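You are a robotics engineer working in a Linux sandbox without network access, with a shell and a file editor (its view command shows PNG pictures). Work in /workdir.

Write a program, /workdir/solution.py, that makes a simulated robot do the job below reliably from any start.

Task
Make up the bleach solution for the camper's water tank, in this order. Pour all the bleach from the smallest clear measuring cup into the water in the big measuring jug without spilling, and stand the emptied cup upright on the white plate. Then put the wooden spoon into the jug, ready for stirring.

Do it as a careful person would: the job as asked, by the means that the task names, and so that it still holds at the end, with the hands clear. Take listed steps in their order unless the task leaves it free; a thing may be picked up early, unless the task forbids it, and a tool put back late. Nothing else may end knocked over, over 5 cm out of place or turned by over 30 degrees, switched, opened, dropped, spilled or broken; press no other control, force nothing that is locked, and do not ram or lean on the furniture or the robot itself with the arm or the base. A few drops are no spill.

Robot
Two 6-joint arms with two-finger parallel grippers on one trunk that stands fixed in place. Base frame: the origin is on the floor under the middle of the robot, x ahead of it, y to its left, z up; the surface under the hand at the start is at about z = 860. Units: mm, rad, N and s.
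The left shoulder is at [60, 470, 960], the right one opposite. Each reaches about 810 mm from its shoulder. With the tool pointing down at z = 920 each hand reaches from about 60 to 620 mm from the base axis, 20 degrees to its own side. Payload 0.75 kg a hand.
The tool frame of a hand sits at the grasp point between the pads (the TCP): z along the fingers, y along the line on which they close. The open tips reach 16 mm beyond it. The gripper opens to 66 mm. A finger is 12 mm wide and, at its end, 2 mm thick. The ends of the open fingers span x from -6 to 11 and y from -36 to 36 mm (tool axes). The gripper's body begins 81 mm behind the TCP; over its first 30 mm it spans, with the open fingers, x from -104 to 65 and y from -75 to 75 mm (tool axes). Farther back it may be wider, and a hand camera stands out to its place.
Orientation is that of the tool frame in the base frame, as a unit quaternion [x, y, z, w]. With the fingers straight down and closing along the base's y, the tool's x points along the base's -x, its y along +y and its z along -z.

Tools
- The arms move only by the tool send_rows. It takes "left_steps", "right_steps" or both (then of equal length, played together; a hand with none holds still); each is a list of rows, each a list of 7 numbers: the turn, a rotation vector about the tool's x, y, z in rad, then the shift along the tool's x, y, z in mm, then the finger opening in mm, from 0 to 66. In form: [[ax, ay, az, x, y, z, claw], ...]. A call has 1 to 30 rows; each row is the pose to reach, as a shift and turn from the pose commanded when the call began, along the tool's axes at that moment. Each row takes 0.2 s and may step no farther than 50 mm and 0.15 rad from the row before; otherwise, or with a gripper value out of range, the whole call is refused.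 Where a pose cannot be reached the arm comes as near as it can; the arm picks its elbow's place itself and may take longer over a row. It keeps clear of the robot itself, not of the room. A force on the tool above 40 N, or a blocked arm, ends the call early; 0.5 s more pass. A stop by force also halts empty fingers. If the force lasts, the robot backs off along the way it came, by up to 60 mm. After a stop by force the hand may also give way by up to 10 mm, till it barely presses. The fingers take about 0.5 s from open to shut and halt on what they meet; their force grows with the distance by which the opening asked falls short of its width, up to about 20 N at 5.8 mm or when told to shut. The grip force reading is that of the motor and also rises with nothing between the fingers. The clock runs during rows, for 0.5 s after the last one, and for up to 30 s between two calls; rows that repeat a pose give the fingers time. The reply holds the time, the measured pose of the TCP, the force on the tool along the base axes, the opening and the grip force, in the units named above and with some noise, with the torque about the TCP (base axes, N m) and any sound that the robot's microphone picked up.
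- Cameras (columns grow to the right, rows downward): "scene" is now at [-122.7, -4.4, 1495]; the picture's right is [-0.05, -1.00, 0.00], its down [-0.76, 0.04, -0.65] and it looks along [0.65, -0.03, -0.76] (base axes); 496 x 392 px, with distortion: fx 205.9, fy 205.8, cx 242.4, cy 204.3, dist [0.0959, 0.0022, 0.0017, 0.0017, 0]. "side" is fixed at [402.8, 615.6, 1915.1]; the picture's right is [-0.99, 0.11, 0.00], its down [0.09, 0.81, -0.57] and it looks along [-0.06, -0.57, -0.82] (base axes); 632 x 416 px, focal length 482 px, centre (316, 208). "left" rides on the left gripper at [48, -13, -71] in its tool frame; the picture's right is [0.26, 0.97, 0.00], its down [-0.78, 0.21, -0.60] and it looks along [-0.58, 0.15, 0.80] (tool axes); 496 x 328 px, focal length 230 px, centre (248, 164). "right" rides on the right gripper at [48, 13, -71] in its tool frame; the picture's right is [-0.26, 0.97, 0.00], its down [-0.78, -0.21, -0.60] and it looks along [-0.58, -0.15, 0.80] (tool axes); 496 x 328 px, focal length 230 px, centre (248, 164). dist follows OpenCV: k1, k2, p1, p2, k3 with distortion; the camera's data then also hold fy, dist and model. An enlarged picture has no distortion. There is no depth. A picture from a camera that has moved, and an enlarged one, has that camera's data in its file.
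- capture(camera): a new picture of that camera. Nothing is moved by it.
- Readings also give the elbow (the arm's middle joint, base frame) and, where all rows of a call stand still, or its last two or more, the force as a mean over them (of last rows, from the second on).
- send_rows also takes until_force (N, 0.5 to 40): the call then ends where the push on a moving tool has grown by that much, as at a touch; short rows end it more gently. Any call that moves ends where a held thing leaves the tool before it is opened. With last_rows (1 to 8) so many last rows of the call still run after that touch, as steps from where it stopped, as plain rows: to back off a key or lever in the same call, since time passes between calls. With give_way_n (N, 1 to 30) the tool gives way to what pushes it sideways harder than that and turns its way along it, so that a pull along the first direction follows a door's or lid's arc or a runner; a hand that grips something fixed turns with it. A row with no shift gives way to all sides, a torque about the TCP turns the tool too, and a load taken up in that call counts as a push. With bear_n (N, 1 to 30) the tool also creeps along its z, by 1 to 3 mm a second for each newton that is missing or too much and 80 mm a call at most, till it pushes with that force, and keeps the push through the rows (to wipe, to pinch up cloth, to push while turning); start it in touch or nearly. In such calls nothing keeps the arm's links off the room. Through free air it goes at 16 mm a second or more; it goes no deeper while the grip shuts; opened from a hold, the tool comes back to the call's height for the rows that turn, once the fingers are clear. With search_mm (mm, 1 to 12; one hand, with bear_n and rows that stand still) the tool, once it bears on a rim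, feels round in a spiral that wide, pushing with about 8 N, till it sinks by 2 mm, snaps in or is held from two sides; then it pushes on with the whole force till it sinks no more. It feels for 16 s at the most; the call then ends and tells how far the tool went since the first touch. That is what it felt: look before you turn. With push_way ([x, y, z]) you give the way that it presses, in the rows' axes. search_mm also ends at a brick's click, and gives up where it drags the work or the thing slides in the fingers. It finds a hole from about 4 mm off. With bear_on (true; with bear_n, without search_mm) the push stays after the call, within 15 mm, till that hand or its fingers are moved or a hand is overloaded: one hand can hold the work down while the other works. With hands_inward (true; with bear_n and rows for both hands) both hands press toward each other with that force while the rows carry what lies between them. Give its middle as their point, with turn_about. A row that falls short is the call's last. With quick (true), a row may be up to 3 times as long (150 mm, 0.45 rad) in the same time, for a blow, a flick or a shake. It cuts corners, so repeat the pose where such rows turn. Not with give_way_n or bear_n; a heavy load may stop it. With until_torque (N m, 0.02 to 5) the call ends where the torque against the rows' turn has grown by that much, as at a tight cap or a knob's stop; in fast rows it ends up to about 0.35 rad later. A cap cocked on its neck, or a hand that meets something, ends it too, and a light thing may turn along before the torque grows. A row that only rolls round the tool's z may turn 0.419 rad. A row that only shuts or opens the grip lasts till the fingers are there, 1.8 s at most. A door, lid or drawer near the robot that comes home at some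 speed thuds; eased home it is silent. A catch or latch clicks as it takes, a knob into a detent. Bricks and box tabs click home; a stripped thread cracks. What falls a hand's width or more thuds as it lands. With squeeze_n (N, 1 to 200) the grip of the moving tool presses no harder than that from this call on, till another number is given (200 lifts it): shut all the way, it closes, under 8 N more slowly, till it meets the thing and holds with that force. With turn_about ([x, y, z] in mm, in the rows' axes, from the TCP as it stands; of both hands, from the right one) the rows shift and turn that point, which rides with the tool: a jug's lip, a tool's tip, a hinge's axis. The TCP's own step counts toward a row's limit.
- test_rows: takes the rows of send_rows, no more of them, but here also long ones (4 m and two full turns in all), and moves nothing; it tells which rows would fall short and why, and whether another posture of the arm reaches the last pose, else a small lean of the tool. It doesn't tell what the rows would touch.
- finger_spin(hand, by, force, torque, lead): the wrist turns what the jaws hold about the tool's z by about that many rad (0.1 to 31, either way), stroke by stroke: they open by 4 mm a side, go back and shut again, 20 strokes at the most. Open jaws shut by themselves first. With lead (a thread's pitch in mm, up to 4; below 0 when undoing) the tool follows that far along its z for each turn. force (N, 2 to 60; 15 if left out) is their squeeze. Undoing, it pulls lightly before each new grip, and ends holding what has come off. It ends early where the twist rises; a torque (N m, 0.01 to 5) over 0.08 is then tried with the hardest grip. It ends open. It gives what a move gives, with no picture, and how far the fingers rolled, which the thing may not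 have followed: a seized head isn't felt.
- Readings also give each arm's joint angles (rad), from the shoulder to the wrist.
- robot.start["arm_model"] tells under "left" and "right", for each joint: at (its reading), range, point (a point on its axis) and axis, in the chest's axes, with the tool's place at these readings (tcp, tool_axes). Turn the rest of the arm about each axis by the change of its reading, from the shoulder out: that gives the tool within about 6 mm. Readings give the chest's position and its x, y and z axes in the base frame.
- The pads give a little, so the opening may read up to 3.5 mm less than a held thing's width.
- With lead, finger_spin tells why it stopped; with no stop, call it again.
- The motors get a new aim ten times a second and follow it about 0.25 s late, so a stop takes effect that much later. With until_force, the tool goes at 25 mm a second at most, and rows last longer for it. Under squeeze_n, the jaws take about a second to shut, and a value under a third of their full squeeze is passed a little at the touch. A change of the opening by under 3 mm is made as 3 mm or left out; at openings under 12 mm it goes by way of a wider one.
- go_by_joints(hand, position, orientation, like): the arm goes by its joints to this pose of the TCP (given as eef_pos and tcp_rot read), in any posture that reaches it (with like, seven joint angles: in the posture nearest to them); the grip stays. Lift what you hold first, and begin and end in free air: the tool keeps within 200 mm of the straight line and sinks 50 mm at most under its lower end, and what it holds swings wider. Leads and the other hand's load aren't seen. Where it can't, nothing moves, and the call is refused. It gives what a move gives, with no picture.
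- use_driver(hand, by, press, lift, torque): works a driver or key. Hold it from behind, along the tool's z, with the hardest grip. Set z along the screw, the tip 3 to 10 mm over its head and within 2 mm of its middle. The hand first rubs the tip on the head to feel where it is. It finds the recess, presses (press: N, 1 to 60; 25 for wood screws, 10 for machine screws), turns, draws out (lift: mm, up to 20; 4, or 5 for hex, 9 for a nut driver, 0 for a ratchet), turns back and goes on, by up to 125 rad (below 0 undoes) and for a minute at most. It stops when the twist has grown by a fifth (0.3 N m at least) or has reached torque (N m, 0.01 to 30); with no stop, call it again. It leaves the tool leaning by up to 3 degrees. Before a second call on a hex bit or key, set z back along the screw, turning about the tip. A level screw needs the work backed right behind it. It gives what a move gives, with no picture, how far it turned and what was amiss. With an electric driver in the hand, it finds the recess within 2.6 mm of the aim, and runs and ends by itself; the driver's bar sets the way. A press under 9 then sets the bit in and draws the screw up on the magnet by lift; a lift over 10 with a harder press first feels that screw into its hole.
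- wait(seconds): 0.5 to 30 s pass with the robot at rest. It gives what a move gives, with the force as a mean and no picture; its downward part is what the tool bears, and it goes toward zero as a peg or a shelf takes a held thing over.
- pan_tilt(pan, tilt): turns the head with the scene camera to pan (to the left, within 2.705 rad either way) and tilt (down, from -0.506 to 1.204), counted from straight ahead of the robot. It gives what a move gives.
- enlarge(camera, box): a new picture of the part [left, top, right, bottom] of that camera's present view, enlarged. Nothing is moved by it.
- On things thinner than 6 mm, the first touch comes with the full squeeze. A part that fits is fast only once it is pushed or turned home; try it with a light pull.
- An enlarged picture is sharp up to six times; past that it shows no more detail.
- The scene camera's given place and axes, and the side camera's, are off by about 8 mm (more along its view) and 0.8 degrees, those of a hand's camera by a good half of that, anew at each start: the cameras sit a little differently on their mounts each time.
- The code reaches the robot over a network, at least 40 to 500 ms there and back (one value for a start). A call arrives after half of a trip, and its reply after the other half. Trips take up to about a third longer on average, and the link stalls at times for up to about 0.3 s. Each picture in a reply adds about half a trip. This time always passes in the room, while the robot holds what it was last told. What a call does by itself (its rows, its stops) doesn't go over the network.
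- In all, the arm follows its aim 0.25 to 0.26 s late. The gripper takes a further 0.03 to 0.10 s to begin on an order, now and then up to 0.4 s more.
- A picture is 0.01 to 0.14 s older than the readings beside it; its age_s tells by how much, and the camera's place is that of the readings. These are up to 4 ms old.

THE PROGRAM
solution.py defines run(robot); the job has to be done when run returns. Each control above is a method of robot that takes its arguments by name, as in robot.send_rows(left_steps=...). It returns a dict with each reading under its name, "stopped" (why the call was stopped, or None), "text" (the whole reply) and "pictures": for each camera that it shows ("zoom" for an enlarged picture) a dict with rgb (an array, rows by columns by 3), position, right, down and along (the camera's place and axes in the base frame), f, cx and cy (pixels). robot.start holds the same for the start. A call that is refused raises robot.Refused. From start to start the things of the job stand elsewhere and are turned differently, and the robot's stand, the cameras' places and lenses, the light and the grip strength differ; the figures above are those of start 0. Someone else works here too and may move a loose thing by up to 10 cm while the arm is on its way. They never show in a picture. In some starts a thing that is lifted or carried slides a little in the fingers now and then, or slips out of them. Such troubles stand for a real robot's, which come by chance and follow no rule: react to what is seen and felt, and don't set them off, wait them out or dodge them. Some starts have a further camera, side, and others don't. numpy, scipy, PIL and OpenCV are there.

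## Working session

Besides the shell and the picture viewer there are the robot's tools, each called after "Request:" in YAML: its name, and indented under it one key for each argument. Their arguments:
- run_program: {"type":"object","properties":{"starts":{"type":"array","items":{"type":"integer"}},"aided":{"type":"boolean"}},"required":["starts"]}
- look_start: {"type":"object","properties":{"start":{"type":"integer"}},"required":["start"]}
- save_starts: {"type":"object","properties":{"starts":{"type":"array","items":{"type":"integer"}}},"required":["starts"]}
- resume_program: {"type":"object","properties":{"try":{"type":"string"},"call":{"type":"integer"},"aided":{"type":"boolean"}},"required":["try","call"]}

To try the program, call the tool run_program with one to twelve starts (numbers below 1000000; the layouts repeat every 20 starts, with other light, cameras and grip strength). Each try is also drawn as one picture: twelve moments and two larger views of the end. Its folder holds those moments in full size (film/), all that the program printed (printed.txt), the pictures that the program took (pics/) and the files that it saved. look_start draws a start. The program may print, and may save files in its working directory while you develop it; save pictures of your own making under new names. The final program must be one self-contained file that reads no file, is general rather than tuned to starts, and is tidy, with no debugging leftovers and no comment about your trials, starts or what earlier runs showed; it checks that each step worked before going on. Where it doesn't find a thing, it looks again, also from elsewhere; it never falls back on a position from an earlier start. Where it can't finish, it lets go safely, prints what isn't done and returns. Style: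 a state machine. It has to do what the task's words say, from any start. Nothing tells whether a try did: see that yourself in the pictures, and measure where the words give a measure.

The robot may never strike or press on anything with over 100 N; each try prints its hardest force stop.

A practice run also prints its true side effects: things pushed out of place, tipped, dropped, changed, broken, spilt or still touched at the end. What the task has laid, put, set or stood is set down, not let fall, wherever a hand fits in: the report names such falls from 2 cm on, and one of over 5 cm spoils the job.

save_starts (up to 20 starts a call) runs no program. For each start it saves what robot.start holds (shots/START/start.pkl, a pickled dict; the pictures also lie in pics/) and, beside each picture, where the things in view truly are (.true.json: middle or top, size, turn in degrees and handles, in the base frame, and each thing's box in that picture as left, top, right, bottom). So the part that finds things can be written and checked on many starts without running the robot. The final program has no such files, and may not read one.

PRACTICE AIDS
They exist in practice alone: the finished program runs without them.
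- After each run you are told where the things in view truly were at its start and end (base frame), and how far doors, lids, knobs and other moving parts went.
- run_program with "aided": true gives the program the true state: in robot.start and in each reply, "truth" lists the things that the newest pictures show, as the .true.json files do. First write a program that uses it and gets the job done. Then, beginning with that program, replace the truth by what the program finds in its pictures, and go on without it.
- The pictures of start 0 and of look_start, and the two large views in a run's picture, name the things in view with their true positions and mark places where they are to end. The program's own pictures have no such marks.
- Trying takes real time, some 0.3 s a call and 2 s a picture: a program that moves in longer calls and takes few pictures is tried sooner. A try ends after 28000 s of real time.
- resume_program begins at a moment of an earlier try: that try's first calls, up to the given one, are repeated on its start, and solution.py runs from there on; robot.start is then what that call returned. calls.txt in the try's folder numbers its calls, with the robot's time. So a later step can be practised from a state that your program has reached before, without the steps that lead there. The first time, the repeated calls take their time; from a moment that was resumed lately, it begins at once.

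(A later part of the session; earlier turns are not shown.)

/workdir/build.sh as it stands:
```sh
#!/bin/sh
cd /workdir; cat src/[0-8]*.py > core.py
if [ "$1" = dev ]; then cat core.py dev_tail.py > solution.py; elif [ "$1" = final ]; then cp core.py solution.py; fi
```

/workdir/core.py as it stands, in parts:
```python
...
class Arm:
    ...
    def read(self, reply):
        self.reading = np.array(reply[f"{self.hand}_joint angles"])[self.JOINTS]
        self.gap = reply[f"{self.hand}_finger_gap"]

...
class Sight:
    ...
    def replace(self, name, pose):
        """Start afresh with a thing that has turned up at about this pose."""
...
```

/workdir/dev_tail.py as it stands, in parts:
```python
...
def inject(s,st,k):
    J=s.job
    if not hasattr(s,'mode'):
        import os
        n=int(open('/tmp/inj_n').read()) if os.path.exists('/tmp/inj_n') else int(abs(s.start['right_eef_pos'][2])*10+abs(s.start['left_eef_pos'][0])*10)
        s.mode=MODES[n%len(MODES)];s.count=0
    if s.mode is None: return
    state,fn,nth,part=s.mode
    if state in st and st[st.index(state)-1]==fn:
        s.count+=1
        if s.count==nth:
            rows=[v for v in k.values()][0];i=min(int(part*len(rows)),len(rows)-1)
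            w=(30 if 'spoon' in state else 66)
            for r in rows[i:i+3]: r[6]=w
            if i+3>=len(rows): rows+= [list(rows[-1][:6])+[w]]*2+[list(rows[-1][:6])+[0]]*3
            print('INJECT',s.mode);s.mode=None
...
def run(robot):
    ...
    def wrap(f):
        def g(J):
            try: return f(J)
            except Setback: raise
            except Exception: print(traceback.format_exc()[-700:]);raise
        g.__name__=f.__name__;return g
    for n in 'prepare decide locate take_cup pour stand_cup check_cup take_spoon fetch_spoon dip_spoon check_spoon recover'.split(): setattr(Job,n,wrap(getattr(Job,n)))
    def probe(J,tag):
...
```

```bash
cd /workdir && python - <<'EOF'
s=open('/workdir/dev_tail.py').read()
s=s.replace("if not hasattr(s,'mode'):","if 'mode' not in s.__dict__:")
s=s.replace("""        import os
        n=int(open('/tmp/inj_n').read()) if os.path.exists('/tmp/inj_n') else int(abs(s.start['right_eef_pos'][2])*10+abs(s.start['left_eef_pos'][0])*10)
""","""        n=int(s.start['pictures']['scene']['rgb'].sum())
""")
s=s.replace("    if state in st and st[st.index(state)-1]==fn:","    st=[x for x in st if x!='g']\n    if state in st and st[st.index(state)-1]==fn:")
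s=s.replace("except Exception: print(traceback.format_exc()[-700:]);raise","except Exception:\n                if not hasattr(J,'tb'): J.tb=1;print(traceback.format_exc()[-500:])\n                raise")
open('/workdir/dev_tail.py','w').write(s)
EOF
./build.sh dev
```

```text
(no output)
```

Request:
run_program:
  starts: [116]
  aided: true

```text
start 116: the program ran to its end; ended at 152 s after 96 calls; force stops 0; side effects: none; picture: runs/014_start116/film.png
truly, at the start (base frame, mm): small measuring cup middle [484.0, -94.0, 891.0], turned 59.0 degrees; measuring jug middle [536.0, 53.0, 932.0], turned -160.0 degrees; side plate middle [462.0, -374.0, 870.0], turned 150.0 degrees; wooden spoon middle [453.0, 307.0, 868.0], turned -81.0 degrees; outer sink cupboard door turn button middle [347.0, 501.0, 777.0], turned to 0.0 degrees (shut 0.0, open 90.0); sponge middle [430.0, -700.0, 876.0]; tank cupboard door turn button middle [347.0, -356.0, 777.0], turned to 0.0 degrees (shut 0.0, open 90.0); inner sink cupboard door turn button middle [347.0, 329.0, 777.0], turned to 0.0 degrees (shut 0.0, open 90.0)
truly, at the end (base frame, mm): small measuring cup middle [467.0, -375.0, 897.0], turned 91.0 degrees; measuring jug middle [536.0, 53.0, 932.0], turned -160.0 degrees; side plate middle [462.0, -374.0, 870.0], turned 150.0 degrees; wooden spoon middle [519.0, 86.0, 993.0], turned -34.0 degrees; sponge middle [430.0, -700.0, 876.0]; outer sink cupboard door turn button middle [347.0, 501.0, 777.0], turned to 0.0 degrees (shut 0.0, open 90.0); tank cupboard door turn button middle [347.0, -356.0, 777.0], turned to 0.0 degrees (shut 0.0, open 90.0); inner sink cupboard door turn button middle [347.0, 329.0, 777.0], turned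 to 0.0 degrees (shut 0.0, open 90.0)
truly, parts that move: outer sink cupboard door turn button turns from 0 (shut) to 90 (open) degrees: 0 at the start, 0 to 0 on the way, 0 at the end; tank cupboard door turn button turns from 0 (shut) to 90 (open) degrees: 0 at the start, 0 to 0 on the way, 0 at the end; inner sink cupboard door turn button turns from 0 (shut) to 90 (open) degrees: 0 at the start, 0 to 0 on the way, 0 at the end; pump cupboard door turn button turns from 0 (shut) to 90 (open) degrees: 0 at the start, 0 to 0 on the way, 0 at the end; battery switch turns from 0 (shut) to 90 (open) degrees: 90 at the start, 90 to 90 on the way, 90 at the end
INJECT ('dip_spoon', 'lift', 1, 0.8)
Setback in dip_spoon: the spoon has left the fingers.
Done: the bleach is in the jug, the cup is on the plate and the spoon is in the jug.
cpu 25
```

Request:
run_program:
  starts: [141,142,143,146,148,152,160]
  aided: true

```text
start 141: the program ran to its end; ended at 183 s after 93 calls; force stops 0; side effects: none; picture: runs/015_start141/film.png
truly, at the start (base frame, mm): small measuring cup middle [506.0, -199.0, 891.0], turned 95.0 degrees; measuring jug middle [576.0, 34.0, 932.0], turned 173.0 degrees; side plate middle [579.0, -362.0, 870.0], turned 165.0 degrees; wooden spoon middle [500.0, 317.0, 868.0], turned -49.0 degrees; sponge middle [430.0, -600.0, 876.0]; inner sink cupboard door turn button middle [347.0, 429.0, 777.0], turned to 0.0 degrees (shut 0.0, open 90.0); outer sink cupboard door turn button middle [347.0, 601.0, 777.0], turned to 0.0 degrees (shut 0.0, open 90.0); tank cupboard door turn button middle [347.0, -256.0, 777.0], turned to 0.0 degrees (shut 0.0, open 90.0)
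truly, at the end (base frame, mm): small measuring cup middle [580.0, -362.0, 897.0], turned 108.0 degrees; measuring jug middle [575.0, 34.0, 932.0], turned 173.0 degrees; side plate middle [579.0, -362.0, 870.0], turned 165.0 degrees; wooden spoon middle [560.0, 58.0, 989.0], turned -33.0 degrees; sponge middle [430.0, -600.0, 876.0]; inner sink cupboard door turn button middle [347.0, 429.0, 777.0], turned to 0.0 degrees (shut 0.0, open 90.0); outer sink cupboard door turn button middle [347.0, 601.0, 777.0], turned to 0.0 degrees (shut 0.0, open 90.0)
truly, parts that move: inner sink cupboard door turn button turns from 0 (shut) to 90 (open) degrees: 0 at the start, 0 to 0 on the way, 0 at the end; outer sink cupboard door turn button turns from 0 (shut) to 90 (open) degrees: 0 at the start, 0 to 0 on the way, 0 at the end; tank cupboard door turn button turns from 0 (shut) to 90 (open) degrees: 0 at the start, 0 to 0 on the way, 0 at the end; pump cupboard door turn button turns from 0 (shut) to 90 (open) degrees: 0 at the start, 0 to 0 on the way, 0 at the end; tank test button slides from 0 (shut) to 4 (open) mm: -0 at the start, -0 to -0 on the way, -0 at the end; battery switch turns from 0 (shut) to 90 (open) degrees: 90 at the start, 90 to 90 on the way, 90 at the end; water pump switch turns from 0 (shut) to 50 (open) degrees: -0 at the start, -0 to -0 on the way, -0 at the end; light switch turns from 0 (shut) to 50 (open) degrees: -0 at the start, -0 to -0 on the way, -0 at the end
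INJECT ('pour', 'lift', 1, 0.0)
Setback in take_spoon: the spoon has moved.
Done: the bleach is in the jug, the cup is on the plate and the spoon is in the jug.
cpu 28

start 142: the program ran to its end; ended at 207 s after 102 calls; force stops 0; side effects: none; picture: runs/015_start142/film.png
truly, at the start (base frame, mm): small measuring cup middle [543.0, -135.0, 891.0], turned -172.0 degrees; measuring jug middle [572.0, 10.0, 932.0], turned 108.0 degrees; side plate middle [416.0, -290.0, 870.0], turned -98.0 degrees; wooden spoon middle [500.0, 244.0, 868.0], turned -5.0 degrees; inner sink cupboard door turn button middle [347.0, 429.0, 777.0], turned to 0.0 degrees (shut 0.0, open 90.0); outer sink cupboard door turn button middle [347.0, 601.0, 777.0], turned to 0.0 degrees (shut 0.0, open 90.0); pump cupboard door turn button middle [346.0, -84.0, 777.0], turned to 0.0 degrees (shut 0.0, open 90.0)
truly, at the end (base frame, mm): small measuring cup middle [416.0, -288.0, 897.0], turned -170.0 degrees; measuring jug middle [572.0, 10.0, 932.0], turned 108.0 degrees; side plate middle [416.0, -290.0, 870.0], turned -98.0 degrees; wooden spoon middle [555.0, 29.0, 989.0], turned -47.0 degrees; sponge middle [430.0, -600.0, 876.0]; inner sink cupboard door turn button middle [347.0, 429.0, 777.0], turned to 0.0 degrees (shut 0.0, open 90.0); outer sink cupboard door turn button middle [347.0, 601.0, 777.0], turned to 0.0 degrees (shut 0.0, open 90.0)
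truly, parts that move: inner sink cupboard door turn button turns from 0 (shut) to 90 (open) degrees: 0 at the start, 0 to 0 on the way, 0 at the end; outer sink cupboard door turn button turns from 0 (shut) to 90 (open) degrees: 0 at the start, 0 to 0 on the way, 0 at the end; pump cupboard door turn button turns from 0 (shut) to 90 (open) degrees: 0 at the start, 0 to 0 on the way, 0 at the end; tank cupboard door turn button turns from 0 (shut) to 90 (open) degrees: 0 at the start, 0 to 0 on the way, 0 at the end; tank test button slides from 0 (shut) to 4 (open) mm: -0 at the start, -0 to -0 on the way, -0 at the end; light switch turns from 0 (shut) to 50 (open) degrees: -0 at the start, -0 to -0 on the way, -0 at the end; water pump switch turns from 0 (shut) to 50 (open) degrees: -0 at the start, -0 to -0 on the way, -0 at the end; battery switch turns from 0 (shut) to 90 (open) degrees: 90 at the start, 90 to 90 on the way, 90 at the end
INJECT ('dip_spoon', 'lift', 1, 0.3)
Setback in dip_spoon: the spoon has left the fingers.
Done: the bleach is in the jug, the cup is on the plate and the spoon is in the jug.
cpu 30

start 143: the program ran to its end; ended at 209 s after 111 calls; force stops 0; side effects: none; picture: runs/015_start143/film.png
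truly, at the start (base frame, mm): small measuring cup middle [447.0, -65.0, 891.0], turned 60.0 degrees; measuring jug middle [460.0, 93.0, 932.0], turned -70.0 degrees; side plate middle [341.0, -347.0, 870.0], turned 36.0 degrees; wooden spoon middle [370.0, 293.0, 868.0], turned 173.0 degrees; sponge middle [330.0, -600.0, 876.0]; inner sink cupboard door turn button middle [247.0, 429.0, 777.0], turned to 0.0 degrees (shut 0.0, open 90.0); funnel middle [590.0, -580.0, 922.0], turned -70.0 degrees; outer sink cupboard door turn button middle [247.0, 601.0, 777.0], turned to 0.0 degrees (shut 0.0, open 90.0); tank cupboard door turn button middle [247.0, -256.0, 777.0], turned to 0.0 degrees (shut 0.0, open 90.0)
truly, at the end (base frame, mm): small measuring cup middle [343.0, -349.0, 897.0], turned 120.0 degrees; measuring jug middle [460.0, 93.0, 932.0], turned -70.0 degrees; side plate middle [341.0, -347.0, 870.0], turned 36.0 degrees; wooden spoon middle [420.0, 91.0, 988.0], turned 25.0 degrees; sponge middle [330.0, -600.0, 876.0]; inner sink cupboard door turn button middle [247.0, 429.0, 777.0], turned to 0.0 degrees (shut 0.0, open 90.0); funnel middle [590.0, -580.0, 922.0], turned -70.0 degrees; outer sink cupboard door turn button middle [247.0, 601.0, 777.0], turned to 0.0 degrees (shut 0.0, open 90.0)
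truly, parts that move: inner sink cupboard door turn button turns from 0 (shut) to 90 (open) degrees: 0 at the start, 0 to 0 on the way, 0 at the end; outer sink cupboard door turn button turns from 0 (shut) to 90 (open) degrees: 0 at the start, 0 to 0 on the way, 0 at the end; tank cupboard door turn button turns from 0 (shut) to 90 (open) degrees: 0 at the start, 0 to 0 on the way, 0 at the end; pump cupboard door turn button turns from 0 (shut) to 90 (open) degrees: 0 at the start, 0 to 0 on the way, 0 at the end; water pump switch turns from 0 (shut) to 50 (open) degrees: -0 at the start, -0 to -0 on the way, -0 at the end; light switch turns from 0 (shut) to 50 (open) degrees: -0 at the start, -0 to -0 on the way, -0 at the end; tank test button slides from 0 (shut) to 4 (open) mm: -0 at the start, -0 to -0 on the way, -0 at the end; battery switch turns from 0 (shut) to 90 (open) degrees: 90 at the start, 90 to 90 on the way, 90 at the end
Setback in take_spoon: the spoon has moved.
INJECT ('dip_spoon', 'lift', 1, 0.8)
Setback in dip_spoon: the spoon has left the fingers.
Done: the bleach is in the jug, the cup is on the plate and the spoon is in the jug.
cpu 34

start 146: the program ran to its end; ended at 309 s after 156 calls; force stops 0; side effects: none; picture: runs/015_start146/film.png
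truly, at the start (base frame, mm): small measuring cup middle [380.0, -86.0, 891.0], turned 93.0 degrees; measuring jug middle [434.0, 27.0, 932.0], turned 6.0 degrees; side plate middle [458.0, -368.0, 870.0], turned -116.0 degrees; wooden spoon middle [346.0, 227.0, 868.0], turned 159.0 degrees; sponge middle [330.0, -700.0, 876.0]; outer sink cupboard door turn button middle [247.0, 501.0, 777.0], turned to 0.0 degrees (shut 0.0, open 90.0); tank cupboard door turn button middle [247.0, -356.0, 777.0], turned to 0.0 degrees (shut 0.0, open 90.0); inner sink cupboard door turn button middle [247.0, 329.0, 777.0], turned to 0.0 degrees (shut 0.0, open 90.0); funnel middle [590.0, -680.0, 922.0], turned -70.0 degrees
truly, at the end (base frame, mm): small measuring cup middle [459.0, -367.0, 897.0], turned 18.0 degrees; measuring jug middle [434.0, 27.0, 932.0], turned 6.0 degrees; side plate middle [458.0, -368.0, 870.0], turned -116.0 degrees; wooden spoon middle [374.0, 23.0, 986.0], turned 9.0 degrees; sponge middle [330.0, -700.0, 876.0]; outer sink cupboard door turn button middle [247.0, 501.0, 777.0], turned to 0.0 degrees (shut 0.0, open 90.0); tank cupboard door turn button middle [247.0, -356.0, 777.0], turned to 0.0 degrees (shut 0.0, open 90.0); inner sink cupboard door turn button middle [247.0, 329.0, 777.0], turned to 0.0 degrees (shut 0.0, open 90.0)
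truly, parts that move: outer sink cupboard door turn button turns from 0 (shut) to 90 (open) degrees: 0 at the start, 0 to 0 on the way, 0 at the end; tank cupboard door turn button turns from 0 (shut) to 90 (open) degrees: 0 at the start, 0 to 0 on the way, 0 at the end; inner sink cupboard door turn button turns from 0 (shut) to 90 (open) degrees: 0 at the start, 0 to 0 on the way, 0 at the end; pump cupboard door turn button turns from 0 (shut) to 90 (open) degrees: 0 at the start, 0 to 0 on the way, 0 at the end; battery switch turns from 0 (shut) to 90 (open) degrees: 90 at the start, 90 to 90 on the way, 90 at the end; water pump switch turns from 0 (shut) to 50 (open) degrees: -0 at the start, -0 to -0 on the way, -0 at the end; tank test button slides from 0 (shut) to 4 (open) mm: -0 at the start, -0 to -0 on the way, -0 at the end; dial turns from 0 (shut) to 355 (open) degrees: 0 at the start, 0 to 0 on the way, 0 at the end
Setback in take_spoon: the spoon has moved.
Setback in fetch_spoon: the left arm was stopped: stopped in row 5 (left hand): the held thing left the tool; the commanded pose is now the measured one.
INJECT ('dip_spoon', 'lift', 1, 0.8)
Setback in dip_spoon: the left arm was stopped: stopped in row 8 (left hand): the held thing left the tool; the commanded pose is now the measured one.
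Done: the bleach is in the jug, the cup is on the plate and the spoon is in the jug.
cpu 44

start 148: the program ran to its end; ended at 137 s after 81 calls; force stops 0; side effects: none; picture: runs/015_start148/film.png
truly, at the start (base frame, mm): small measuring cup middle [552.0, -15.0, 891.0], turned 2.0 degrees; measuring jug middle [405.0, 75.0, 932.0], turned -115.0 degrees; side plate middle [488.0, -352.0, 870.0], turned -164.0 degrees; wooden spoon middle [530.0, 373.0, 868.0], turned 56.0 degrees; sponge middle [430.0, -600.0, 876.0]; tank cupboard door turn button middle [347.0, -256.0, 777.0], turned to 0.0 degrees (shut 0.0, open 90.0)
truly, at the end (base frame, mm): small measuring cup middle [489.0, -350.0, 897.0], turned -66.0 degrees; measuring jug middle [405.0, 75.0, 932.0], turned -115.0 degrees; side plate middle [488.0, -352.0, 870.0], turned -164.0 degrees; wooden spoon middle [376.0, 107.0, 989.0], turned -23.0 degrees; sponge middle [430.0, -600.0, 876.0]; inner sink cupboard door turn button middle [347.0, 429.0, 777.0], turned to 0.0 degrees (shut 0.0, open 90.0); outer sink cupboard door turn button middle [347.0, 601.0, 777.0], turned to 0.0 degrees (shut 0.0, open 90.0)
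truly, parts that move: tank cupboard door turn button turns from 0 (shut) to 90 (open) degrees: 0 at the start, 0 to 0 on the way, 0 at the end; inner sink cupboard door turn button turns from 0 (shut) to 90 (open) degrees: 0 at the start, 0 to 0 on the way, 0 at the end; outer sink cupboard door turn button turns from 0 (shut) to 90 (open) degrees: 0 at the start, 0 to 0 on the way, 0 at the end; pump cupboard door turn button turns from 0 (shut) to 90 (open) degrees: 0 at the start, 0 to 0 on the way, 0 at the end; light switch turns from 0 (shut) to 50 (open) degrees: -0 at the start, -0 to -0 on the way, -0 at the end; water pump switch turns from 0 (shut) to 50 (open) degrees: -0 at the start, -0 to -0 on the way, -0 at the end; battery switch turns from 0 (shut) to 90 (open) degrees: 90 at the start, 90 to 90 on the way, 90 at the end
INJECT ('pour', 'lift', 1, 0.0)
Done: the bleach is in the jug, the cup is on the plate and the spoon is in the jug.
cpu 25

start 152: the program ran to its end; ended at 140 s after 79 calls; force stops 0; side effects: none; picture: runs/015_start152/film.png
truly, at the start (base frame, mm): small measuring cup middle [446.0, -179.0, 891.0], turned 137.0 degrees; measuring jug middle [442.0, 19.0, 932.0], turned -136.0 degrees; side plate middle [433.0, -391.0, 870.0], turned 176.0 degrees; wooden spoon middle [434.0, 204.0, 868.0], turned 5.0 degrees; sponge middle [380.0, -600.0, 876.0]; inner sink cupboard door turn button middle [297.0, 429.0, 777.0], turned to 0.0 degrees (shut 0.0, open 90.0); outer sink cupboard door turn button middle [297.0, 601.0, 777.0], turned to 0.0 degrees (shut 0.0, open 90.0); tank cupboard door turn button middle [297.0, -256.0, 777.0], turned to 0.0 degrees (shut 0.0, open 90.0); funnel middle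 [640.0, -580.0, 922.0], turned -70.0 degrees
truly, at the end (base frame, mm): small measuring cup middle [433.0, -393.0, 897.0], turned -178.0 degrees; measuring jug middle [442.0, 19.0, 932.0], turned -136.0 degrees; side plate middle [433.0, -391.0, 870.0], turned 176.0 degrees; wooden spoon middle [426.0, 2.0, 989.0], turned 49.0 degrees; sponge middle [380.0, -600.0, 876.0]; inner sink cupboard door turn button middle [297.0, 429.0, 777.0], turned to 0.0 degrees (shut 0.0, open 90.0); outer sink cupboard door turn button middle [297.0, 601.0, 777.0], turned to 0.0 degrees (shut 0.0, open 90.0)
truly, parts that move: inner sink cupboard door turn button turns from 0 (shut) to 90 (open) degrees: 0 at the start, 0 to 0 on the way, 0 at the end; outer sink cupboard door turn button turns from 0 (shut) to 90 (open) degrees: 0 at the start, 0 to 0 on the way, 0 at the end; tank cupboard door turn button turns from 0 (shut) to 90 (open) degrees: 0 at the start, 0 to 0 on the way, 0 at the end; pump cupboard door turn button turns from 0 (shut) to 90 (open) degrees: 0 at the start, 0 to 0 on the way, 0 at the end; tank test button slides from 0 (shut) to 4 (open) mm: -0 at the start, -0 to -0 on the way, -0 at the end; water pump switch turns from 0 (shut) to 50 (open) degrees: -0 at the start, -0 to -0 on the way, -0 at the end
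INJECT ('pour', 'lift', 1, 0.0)
Done: the bleach is in the jug, the cup is on the plate and the spoon is in the jug.
cpu 24

start 160: the program ran to its end; ended at 209 s after 117 calls; force stops 0; side effects: none; picture: runs/015_start160/film.png
truly, at the start (base frame, mm): small measuring cup middle [387.0, -285.0, 891.0], turned -151.0 degrees; measuring jug middle [438.0, -99.0, 932.0], turned 75.0 degrees; side plate middle [480.0, -435.0, 870.0], turned -90.0 degrees; wooden spoon middle [415.0, 174.0, 868.0], turned -76.0 degrees; outer sink cupboard door turn button middle [297.0, 551.0, 777.0], turned to 0.0 degrees (shut 0.0, open 90.0); inner sink cupboard door turn button middle [297.0, 379.0, 777.0], turned to 0.0 degrees (shut 0.0, open 90.0); tank cupboard door turn button middle [296.0, -306.0, 777.0], turned to 0.0 degrees (shut 0.0, open 90.0); pump cupboard door turn button middle [296.0, -134.0, 777.0], turned to 0.0 degrees (shut 0.0, open 90.0)
truly, at the end (base frame, mm): small measuring cup middle [482.0, -436.0, 897.0], turned -169.0 degrees; measuring jug middle [438.0, -99.0, 932.0], turned 75.0 degrees; side plate middle [480.0, -435.0, 870.0], turned -90.0 degrees; wooden spoon middle [434.0, -74.0, 989.0], turned -99.0 degrees; sponge middle [380.0, -650.0, 876.0]; outer sink cupboard door turn button middle [297.0, 551.0, 777.0], turned to 0.0 degrees (shut 0.0, open 90.0); inner sink cupboard door turn button middle [297.0, 379.0, 777.0], turned to 0.0 degrees (shut 0.0, open 90.0); tank cupboard door turn button middle [296.0, -306.0, 777.0], turned to 0.0 degrees (shut 0.0, open 90.0)
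truly, parts that move: outer sink cupboard door turn button turns from 0 (shut) to 90 (open) degrees: 0 at the start, 0 to 0 on the way, 0 at the end; inner sink cupboard door turn button turns from 0 (shut) to 90 (open) degrees: 0 at the start, 0 to 0 on the way, 0 at the end; tank cupboard door turn button turns from 0 (shut) to 90 (open) degrees: 0 at the start, 0 to 0 on the way, 0 at the end; pump cupboard door turn button turns from 0 (shut) to 90 (open) degrees: 0 at the start, 0 to 0 on the way, 0 at the end; inner sink cupboard door turns from 0 (shut) to 110 (open) degrees: 0 at the start, 0 to 0 on the way, 0 at the end
INJECT ('pour', 'lift', 1, 0.0)
Setback in dip_spoon: the left arm was stopped: stopped in row 8 (left hand): the held thing left the tool; the commanded pose is now the measured one.
Setback in dip_spoon: the left arm was stopped: stopped in row 6 (left hand): the held thing left the tool; the commanded pose is now the measured one.
Done: the bleach is in the jug, the cup is on the plate and the spoon is in the jug.
cpu 36
```

```bash
cd /workdir && ls && cat build.sh && wc -l src/*.py && cat src/00_head.py src/10_arm.py
```

```text
build.sh
c1.py
c2.pkl
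c2.py
core.py
dev_tail.py
dv.py
e1.py
e2.py
e3.py
ed.py
f1.py
f2.py
g1.py
hw.py
k1.py
k2.py
kin.py
lay.py
lg.py
mont.py
mv.py
n1.py
n2.py
pics
pk.py
pv.py
rows.pkl
rp.py
runs
sel.txt
shots
show.py
solution.py
src
src_old
st.py
st2.py
st3.py
start0
sv.py
t1.py
t2.py
t3.py
t4.py
t5.py
t6.py
tb.py
tr.py
v.py
#!/bin/sh
cd /workdir; cat src/[0-8]*.py > core.py
if [ "$1" = dev ]; then cat core.py dev_tail.py > solution.py; elif [ "$1" = final ]; then cp core.py solution.py; fi
  117 src/00_head.py
  178 src/10_arm.py
  175 src/20_match.py
  358 src/25_sight.py
  332 src/30_plan.py
  384 src/40_job.py
 1544 total
"""Make up the bleach solution for the camper's water tank.

One hand pours the small cup into the jug and stands it on the plate; the other hand
then stands the wooden spoon in the jug.  The things are found by fitting their outlines to
the pictures, and the same fits calibrate the cameras and the arms as the job goes on.

Units are mm and rad.  A pose is a 4 x 4 matrix in the base frame; most functions also take
whole arrays of poses.
"""
from collections import namedtuple

import cv2
import numpy as np
from scipy.ndimage import label, maximum_filter1d, uniform_filter1d
from scipy.optimize import least_squares
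from scipy.spatial import cKDTree
from scipy.spatial.transform import Rotation

X, Y, Z = 0, 1, 2
DEG = np.pi / 180

COUNTER_Z = 860.0
OPEN, SHUT = 66.0, 0.0
FINGER_REACH = 16.0            # of the tips, beyond the TCP

Vessel = namedtuple("Vessel", "foot rim height")        # two radii and the height
CUP = Vessel(21.0, 27.0, 62.0)
JUG = Vessel(50.5, 60.0, 144.5)
JUG_FLOOR, JUG_SPOUT, JUG_HANDLE = 5.0, 12.0, 95.0
PLATE_RADIUS, PLATE_RIM, PLATE_FLOOR = 99.5, 19.5, 6.0
SPOON_LENGTH, HANDLE_RADIUS = 299.0, 6.0
BOWL_LENGTH, BOWL_WIDTH = 85.0, 48.0


class Setback(Exception):
    """A step did not work; the state machine decides how to go on."""


# ---------------------------------------------------------------------------- geometry

def shift(x=0.0, y=0.0, z=0.0):
    x, y, z = np.broadcast_arrays(x, y, z)
    pose = np.tile(np.eye(4), x.shape + (1, 1))
    pose[..., :3, 3] = np.stack([x, y, z], -1)
    return pose


def turn(axis, angle):
    angle = np.asarray(angle, float)
    pose = np.tile(np.eye(4), angle.shape + (1, 1))
    i, j = (axis + 1) % 3, (axis + 2) % 3
    pose[..., i, i] = pose[..., j, j] = np.cos(angle)
    pose[..., j, i], pose[..., i, j] = np.sin(angle), -np.sin(angle)
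    return pose


def screw(six):
    """The pose given by a shift and a rotation vector."""
    pose = shift(*six[:3])
    pose[:3, :3] = cv2.Rodrigues(np.array(six[3:], float))[0]
    return pose


def unscrew(pose):
    return np.concatenate([spot(pose), Rotation.from_matrix(pose[..., :3, :3]).as_rotvec()], -1)


def spot(pose):
    return pose[..., :3, 3]


def inverse(pose):
    return np.linalg.inv(pose)


def apply(pose, points):
    """Points (..., n, 3) taken from the frame of a pose into its parent's frame."""
    return points @ np.swapaxes(pose[..., :3, :3], -1, -2) + spot(pose)[..., None, :]


def norm(vectors):
    return np.linalg.norm(vectors, axis=-1)


def span(count):
    return np.linspace(0.0, 1.0, count)


def options(*values):
    """All combinations of the values, as one flat array for each argument."""
    return [grid.ravel() for grid in np.meshgrid(*values, indexing="ij")]


def line(start, end, count=16):
    """Poses on the straight way from one pose to another."""
    twist = unscrew(inverse(start) @ end)
    return np.array([start @ screw(twist * part) for part in span(count)])


def aimed(azimuth, pitch, roll=0.0):
    """The tool pointing along an azimuth, pitched below the horizon and rolled about itself."""
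    return turn(Z, azimuth) @ turn(Y, np.pi / 2 + pitch) @ turn(Z, roll)


def heading(pose, axis=X):
    return np.arctan2(pose[..., 1, axis], pose[..., 0, axis])


def lean(pose):
    """The angle between a pose's z axis and the vertical."""
    return np.arccos(np.clip(pose[..., 2, 2], -1, 1))


def standing(x, y, yaw=0.0):
    """The pose of a thing on the counter."""
    return shift(x, y, COUNTER_Z) @ turn(Z, yaw)


# ---------------------------------------------------------------------------- the arms

def hand_balls(gap):
    """Balls (x, y, z, radius in the tool frame) that enclose the gripper; the fingers come first."""
    fingers = [(x, side * (gap / 2 + y), z, radius)
               for x, y, z, radius in [(2, 1, 9, 8), (1, 3, -8, 12), (0, 6, -32, 19), (0, 8, -60, 28)]
               for side in (-1, 1)]
    body = [(0, -48, -100, 36), (0, 0, -100, 36), (0, 48, -100, 36),
            (50, -13, -80, 17), (50, 13, -80, 17), (-45, 0, -122, 26), (-86, 0, -116, 34),
            (0, 0, -150, 38), (0, 0, -205, 50)]
    return np.array(fingers + body, float)


class Arm:
    """Kinematics and motion of one arm.

    Joint angles and poses are the true ones: `offset`, which the pictures calibrate, is what
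    the joints truly have more than their readings.  The left arm is the right one mirrored.
    """
    JOINTS = [0, 1, 3, 4, 5, 6]                 # the third of the seven readings is a dummy

    def __init__(self, robot, hand):
        self.robot, self.hand = robot, hand
        self.side = 1.0 if hand == "left" else -1.0
        self.mirror = np.diag([1.0, -self.side, 1.0, 1.0])
        model = robot.start["arm_model"][hand]
        points = np.array(model["point"] + [model["tcp"]]) + robot.start["chest position"]
        self.shoulder = points[1]
        points = apply(self.mirror, points)
        self.base = shift(*points[1])
        upper_arm = self.base @ turn(Z, model["at"][0]) @ turn(Y, model["at"][1])
        self.elbow = apply(inverse(upper_arm), points[3:4])[0] * [1, 0, 1]
        self.forearm = norm(points[5] - points[3])
        self.hand_length = norm(points[7] - points[5])
        self.limits = np.array(model["range"])[self.JOINTS]
        self.offset = np.zeros(6)
        self.extra_lag = np.zeros((2, 6))       # learnt, for joints turning down and up
        self.claw = OPEN
        self.read(robot.start)
        self.commanded = self.forward(self.reading)

    def read(self, reply):
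        self.reading = np.array(reply[f"{self.hand}_joint angles"])[self.JOINTS]
        self.gap = reply[f"{self.hand}_finger_gap"]

    @property
    def joints(self):
        return self.reading + self.offset

    @property
    def tool(self):
        return self.forward(self.joints)

    def frames(self, joints):
        """The poses of the elbow and the tool."""
        q = np.moveaxis(joints, -1, 0)
        elbow = self.base @ turn(Z, q[0]) @ turn(Y, q[1]) @ shift(*self.elbow) @ turn(Y, q[2])
        tool = (elbow @ shift(z=self.forearm) @ turn(Z, q[3]) @ turn(Y, q[4]) @ turn(Z, q[5])
                @ shift(z=self.hand_length))
        return self.mirror @ elbow @ self.mirror, self.mirror @ tool @ self.mirror

    def forward(self, joints):
        return self.frames(joints)[1]

    def solve(self, tool):
        """The joint angles for tool poses, elbow up and wrist bent forward; NaN if too far."""
        tool = self.mirror @ tool @ self.mirror
        wrist = spot(tool) - self.hand_length * tool[..., :3, Z] - spot(self.base)
        upper, fore, far = norm(self.elbow), self.forearm, norm(wrist)
        far = np.where(far < upper + fore - 5, far, np.nan)
        yaw = np.arctan2(wrist[..., Y], wrist[..., X])
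        slope = np.arctan2(norm(wrist[..., :2]), wrist[..., Z])
        first = (slope - np.arctan2(self.elbow[X], self.elbow[Z])
                 - np.arccos(np.clip((upper**2 + far**2 - fore**2) / (2 * upper * far), -1, 1)))
        second = slope + np.arccos(np.clip((fore**2 + far**2 - upper**2) / (2 * fore * far), -1, 1))
        rest = turn(Y, -second) @ turn(Z, -yaw) @ tool
        return np.stack([yaw, first, second - first, heading(rest, Z), lean(rest),
                         np.arctan2(rest[..., 2, 1], -rest[..., 2, 0])], -1)

    def bearing(self, point):
        """The azimuth of a point as seen from the shoulder."""
        return np.arctan2(point[Y] - self.shoulder[Y], point[X] - self.shoulder[X])

    def balls(self, joints, gap):
        """Centres and radii of balls that enclose the gripper and the forearm."""
        elbow, tool = self.frames(joints)
        hand = hand_balls(gap)
        forearm = np.outer(span(5)[:-1], [0, 0, self.forearm])
        centres = np.concatenate([apply(tool, hand[:, :3]), apply(elbow, forearm)], -2)
        return centres, np.append(hand[:, 3], [45.0] * len(forearm))

    def strain(self, paths):
        """How awkward joint paths (..., steps, 6) are: 0 if easy, infinite if impossible.

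        A nearly straight elbow counts too, as the joints' friction then reads as a great force.
        """
        slack = np.minimum(paths - self.limits[:, 0], self.limits[:, 1] - paths).min((-1, -2))
        bend = paths[..., 4].min(-1)
        jump = np.abs(np.diff(paths, axis=-2)).max((-1, -2), initial=0.0)
        elbow = paths[..., 2].min(-1)
        cost = 40 * np.maximum(0.3 - slack, 0) + 40 * np.maximum(0.4 - bend, 0) + 400 * np.maximum(1.0 - elbow, 0) ** 2
        return np.where((slack > 0.07) & (bend > 0.14) & (elbow > 0.5) & (jump < 1.0), cost, np.inf)

    def lag(self, joints, drive):
        """How far soft joints rest from their command after turning down (-1) or up (+1)."""
        lifting = 1.7 + 1.45 * np.sin(joints[1] + 0.2)
        down = DEG * np.array([0.2, lifting, 0.8, 0.38, 0.4, 0.2]) + self.extra_lag[0]
        up = DEG * np.array([-0.24, 0.15, -0.22, -0.35, -0.25, -0.28]) + self.extra_lag[1]
        return (down + up) / 2 + drive * (up - down) / 2

    def swing(self, joints):
        """Go by the joints through free air; this also tells what pose is commanded."""
        aim = joints - self.offset
        aim = aim - self.lag(joints, np.clip((joints - self.joints) / (0.15 * DEG), -1, 1))
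        tool = self.forward(aim)
        self.order(self.robot.go_by_joints, tool, hand=self.hand, like=np.insert(aim, 2, 0.0).tolist(),
                   position=spot(tool).tolist(), orientation=Rotation.from_matrix(tool[:3, :3]).as_quat().tolist())

    def move(self, path, speed=150.0, learn=True):
        """Go from here along a joint path, at about `speed` mm/s and gently at both ends."""
        path = np.vstack([self.joints, path])
        if not np.isfinite(path).all():
            raise Setback(f"the {self.hand} arm does not reach")
        steps = unscrew(inverse(self.forward(path[:-1])) @ self.forward(path[1:]))
        lengths = np.max([norm(steps[:, :3]), 250 * norm(steps[:, 3:]),
                          180 * np.abs(np.diff(path, axis=0)).max(1)], axis=0)
        way = np.append(0.0, np.cumsum(lengths + 1e-6))
        paces = np.convolve(np.ones(int(np.ceil(way[-1] / (0.2 * speed)))), np.ones(3))
        marks = way[-1] * np.cumsum(paces) / paces.sum()
        stops = np.stack([np.interp(marks, way, angles) for angles in path.T], -1)
        aims, drive = [], np.zeros(6)
        for before, stop in zip(np.vstack([path[0], stops]), stops):
            drive = np.clip(drive + (stop - before) / (0.15 * DEG), -1, 1)
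            aims.append(stop - self.offset - self.lag(stop, drive))
        self.send(self.forward(np.array(aims)))
        if norm(spot(self.tool) - spot(self.forward(path[-1]))) > 35:
            raise Setback(f"the {self.hand} arm fell short")
        if learn:
            error = np.clip(self.joints - path[-1], -0.5 * DEG, 0.5 * DEG)
            self.extra_lag += 0.8 * error * np.array([drive < -0.9, drive > 0.9])
            self.extra_lag = np.clip(self.extra_lag, -1.0 * DEG, 1.0 * DEG)

    def slide(self, tool, speed=150.0, within=None, learn=True):
        """Go straight to a pose and, if asked, correct till the TCP is within so many mm."""
        self.move(self.solve(line(self.tool, tool)[1:]), speed, learn)
        for _ in range(2):
            if within is None or norm(spot(self.tool) - spot(tool)) < within:
                break
            self.move(self.solve(tool), speed)

    def grip(self, claw):
        self.claw = claw
        self.send([self.commanded] * 2)

    def send(self, poses):
        """Command poses in turn, with further rows wherever a step would be too long."""
        rows = [self.commanded]
        for pose in poses:
            step = unscrew(inverse(rows[-1]) @ pose)
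            rows += list(line(rows[-1], pose, 2 + int(max(norm(step[:3]) / 48, norm(step[3:]) / 0.14)))[1:])
        for first in range(1, len(rows), 30):
            batch = np.array(rows[first:first + 30])
            steps = [[*six[3:], *six[:3], self.claw]
                     for six in unscrew(inverse(rows[first - 1]) @ batch).tolist()]
            self.order(self.robot.send_rows, batch[-1], **{f"{self.hand}_steps": steps})

    def order(self, control, last_pose, **arguments):
        """Call one of the robot's controls and keep track of the pose that is commanded."""
        try:
            reply = control(**arguments)
        except self.robot.Refused as refusal:
            raise Setback(f"a move of the {self.hand} arm was refused: {refusal}")
        self.read(reply)
        self.commanded = self.forward(self.reading) if reply["stopped"] else last_pose
        if reply["stopped"]:
            raise Setback(f"the {self.hand} arm was stopped: {reply['stopped']}")
```

```bash
cd /workdir && cat src/20_match.py
```

```text
# ---------------------------------------------------------------------------- outlines in pictures

def cone(start, end, foot, rim, stretch=1.0):
    """A truncated cone between two points (x, z) of a thing: its frame and its two radii."""
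    x, z = np.subtract(end, start)
    frame = shift(start[0], 0, start[1]) @ turn(Y, np.arctan2(x, z))
    return frame @ np.diag([stretch, 1, np.hypot(x, z), 1]), foot, rim


SHAPES = {
    "cup": [cone((0, 0), (0, CUP.height), CUP.foot, CUP.rim)],
    "jug": [cone((0, 0), (0, JUG.height), JUG.foot, JUG.rim)],
    "jug handle": [cone((62, 137), (86, 137), 7, 7), cone((94, 127), (93, 44), 7, 7)],
    "plate": [cone((0, 16), (0, PLATE_RIM), PLATE_RADIUS - 1, PLATE_RADIUS)],
    "spoon": [cone((88, HANDLE_RADIUS), (SPOON_LENGTH, HANDLE_RADIUS), HANDLE_RADIUS, HANDLE_RADIUS),
              cone((43, 2), (43, 12), 14, 24, stretch=1.8)],
    "spoon's end": [cone((180, HANDLE_RADIUS), (SPOON_LENGTH, HANDLE_RADIUS), HANDLE_RADIUS, HANDLE_RADIUS)],
}
# What marks a thing's edge: the weight of a step in brightness either way; the mix of
# brightness, yellowness and redness that tends to rise going outward; and how surely it does.
EDGE_CUES = {"fingers": (0.0, (1, 0, 0), 1.0), "spoon": (0.12, (0, 0, -1.5), 0.7),
             "spoon's end": (0.25, (0, 0, -1.5), 0.5)}
PALE_EDGE_CUE = (0.7, (0, 1.2, 0), 0.25)


def outline(name, eye, count=30):
    """Anticlockwise loops (..., parts, points, 3) round a thing's parts, seen from eyes (..., 3)."""
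    loops = []
    part = (np.arange(count) + 0.5) / count
    for frame, foot, rim in SHAPES[name]:
        x, y, z = np.moveaxis(apply(inverse(frame), eye[..., None, :]), -1, 0)
        wall = np.arccos(np.clip((foot + (rim - foot) * z) / (np.hypot(x, y) + 1e-6), -1, 1))
        near, far = wall * (2 * part - 1), wall + 2 * (np.pi - wall) * part
        angles = np.concatenate([np.where(z > 0, near, -far), wall + 0 * part,
                                 np.where(z > 1, far, -near), -wall + 0 * part], -1) + np.arctan2(y, x)
        side = np.where(wall <= 0, 1, np.where(wall >= np.pi, 0, part))
        heights = np.concatenate([0 * side, side, 1 + 0 * side, side[..., ::-1]], -1)
        radii = foot + (rim - foot) * heights
        loops.append(apply(frame, np.stack([radii * np.cos(angles), radii * np.sin(angles), heights], -1)))
    return np.stack(loops, -3)


def spout_outline(bulge):
    """The jug's rim opposite its handle, bulging by so much."""
    angles = np.linspace(-0.3, 0.3, 24)
    radii = JUG.rim + bulge * np.exp(-(angles / 0.3) ** 2)
    return spot(turn(Z, angles) @ shift(-radii, 0, JUG.height))[None]


def finger_corners(gap, back):
    """The corners of the finger on the +y side, so far back from its tip, in the tool frame."""
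    near, far, thick = 7.2 + 0.24 * back, -2.5 - 0.17 * back, 1.8 + 0.33 * back
    return np.array([(near, thick, 0), (near, 0, 0), (far, 0, 0), (far, thick, 0)]) + [0, gap / 2, FINGER_REACH - back]


def finger_outline(gap):
    """The outline of the two fingers' ends as the hand's camera sees them, in the tool frame."""
    tip, root = finger_corners(gap, 0.0), finger_corners(gap, 30.0)
    part = (np.arange(8)[:, None] + 0.5) / 8
    edge = np.vstack([start + part * (end - start) for start, end in [(root[0], tip[0]), tip[1:3], (tip[2], root[2])]])
    return np.array([edge, edge[::-1] * [1, -1, 1]])


class View:
    """One picture, in which outlines are matched.  Poses and points are in the camera's frame."""

    def __init__(self, picture):
        self.focal, self.centre = picture["f"], np.array([picture["cx"], picture["cy"]])
        red, green, blue = np.moveaxis(np.log(picture["rgb"].astype(np.float32) + 20), -1, 0)
        self.tones = np.dstack([(red + green + blue) / 3, (red + green) / 2 - blue, red - green])
        self.depth = np.full(red.shape, np.inf, np.float32)
        self.slopes = {}

    def project(self, points):
        return self.focal * points[..., :2] / np.maximum(points[..., 2:], 8) + self.centre

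    def sample(self, image, pixels):
        """An image's values at pixels; 0 outside it."""
        flat = pixels.reshape(-1, 2).astype(np.float32) - 0.5
        rows = np.resize(flat, (len(flat) // 512 + 1, 512, 2))
        values = cv2.remap(image, rows, None, cv2.INTER_LINEAR).reshape(-1, *image.shape[2:])
        return values[:len(flat)].reshape(pixels.shape[:-1] + image.shape[2:])

    def hide_behind(self, bodies):
        """Take it that nothing is seen behind these convex bodies, each (points, depth)."""
        self.depth[:] = 1e5
        for points, depth in sorted(bodies, key=lambda body: -body[1]):
            if (points[:, Z] > 8).any():
                hull = cv2.convexHull(np.clip(self.project(points), -5000, 5000).astype(np.int32))
                cv2.fillConvexPoly(self.depth, hull, float(depth))
        self.depth = cv2.erode(self.depth, np.ones((5, 5)), borderValue=0)

    def trace(self, loops):
        """The pixels along outlines, their outward normals, the mm they stand for, and which are seen."""
        pixels = self.project(loops)
        tangents = np.gradient(pixels, axis=-2)
        lengths = norm(tangents) + 1e-6
        normals = tangents[..., ::-1] * [-1, 1] / lengths[..., None]
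        seen = (self.sample(self.depth, pixels) > loops[..., Z]) & (loops[..., Z] > 15)
        return pixels, normals, lengths * np.maximum(loops[..., Z], 8) / self.focal, seen

    def contrast(self, name, pixels, normals, blur):
        """How much an edge of the kind that the thing makes stands out from its surroundings."""
        brightness, tint, sure = EDGE_CUES.get(name, PALE_EDGE_CUE)
        blur = round(float(np.clip(blur, 1.0, 8.0)) * 2) / 2
        if (name, blur) not in self.slopes:
            layers = np.dstack([self.tones[..., 0] * brightness, self.tones @ np.float32(tint)])
            slopes = np.dstack(np.gradient(cv2.GaussianBlur(layers, (0, 0), blur), axis=(1, 0))) * 2.5 * blur
            busy = cv2.GaussianBlur(np.minimum(norm(slopes), 0.05), (0, 0), 4 + 2 * blur)
            self.slopes[name, blur] = (slopes / (0.008 + busy)[..., None]).astype(np.float32)
        slopes = self.sample(self.slopes[name, blur], pixels)
        across = slopes[..., :2] * normals[..., :1] + slopes[..., 2:] * normals[..., 1:]
        along = slopes[..., :2] * normals[..., 1:] - slopes[..., 2:] * normals[..., :1]
        return np.maximum((1 - sure) * norm(across) + sure * across[..., 1] - norm(along), 0)

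    def rate(self, name, loops, blur, play=(0.0,)):
        """The mm of outlines that lie on fitting edges, that can be seen, and that there are."""
        pixels, normals, lengths, seen = self.trace(loops)
        support = edge_weight(np.max([self.contrast(name, pixels + off * normals, normals, blur) for off in play], 0))
        return Rating(*((lengths * share).sum((-1, -2)) for share in (seen * support, seen, 1)))

    def merits(self, name, poses, step):
        """The merits of many poses of a thing that lie about `step` mm apart."""
        blur = 0.4 * step * self.focal / np.median(norm(spot(poses)))
        count = 6 if len(poses) > 20000 else 12
        return np.concatenate([
            self.rate(name, apply(some[:, None], outline(name, spot(inverse(some)), count)), blur).merit
            for some in np.array_split(poses, len(poses) // 2000 + 1)])

    def fit(self, name, loops_from, pivot, pose, slack):
        """Move a pose about a pivot, by about `slack`, till its outline lies on the edges."""
        rest, six = inverse(pivot) @ pose, np.zeros(6)
        scale = self.focal / max(norm(spot(pivot)), 60)
        for reach in np.maximum(scale * np.array([9, 6, 4, 2.5, 1.5]), 2.5):
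            points = loops_from(spot(inverse(pose)))
            pixels, normals, lengths, seen = self.trace(apply(pose, points))
            steps = np.linspace(-1, 1, 41)
            probes = pixels[..., None, :] + reach * steps[:, None] * normals[..., None, :]
            contrast = self.contrast(name, probes, normals[..., None, :], reach / 8)
            best = (contrast * np.exp(-steps**2 / 2)).argmax(-1)
            weights = lengths * seen * edge_weight(contrast.max(-1)) * (best % 40 > 0)
            edges = Edges(self, points, pixels + reach * steps[best][..., None] * normals, normals,
                          np.sqrt(weights / 18), max(reach / 3, 0.6 + 0.3 * scale))
            six = least_squares(lambda six: np.append(six / slack, edges.misfit(pivot @ screw(six) @ rest)),
                                six, x_scale=slack, max_nfev=8).x
            pose = pivot @ screw(six) @ rest
        loops, play = apply(pose, loops_from(spot(inverse(pose)))), 0.4 + 0.4 * scale
        return Match(pose, edges, self.rate(name, loops, 0.3 * scale, (-play, 0, play)))


def edge_weight(contrast):
    return contrast**2 / (contrast**2 + 1)


Match = namedtuple("Match", "pose edges rating")


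class Rating(namedtuple("Rating", "matched seen whole")):
    @property
    def merit(self):
        return self.matched - 0.4 * self.seen

    def passes(self, share, length):
        """Whether at least that share of the visible outline is matched, and so many mm."""
        return self.matched > max(share * self.seen, length)


class Edges(namedtuple("Edges", "view points pixels normals weights spread")):
    """Outline points of a thing, paired with the edges found for them in a view."""

    def misfit(self, pose):
        """The weighted distances from the edges; far ones count for little."""
        off = ((self.view.project(apply(pose, self.points)) - self.pixels) * self.normals).sum(-1)
        return (self.weights * np.sign(off) * np.sqrt(np.log1p((off / self.spread) ** 2))).ravel()
```

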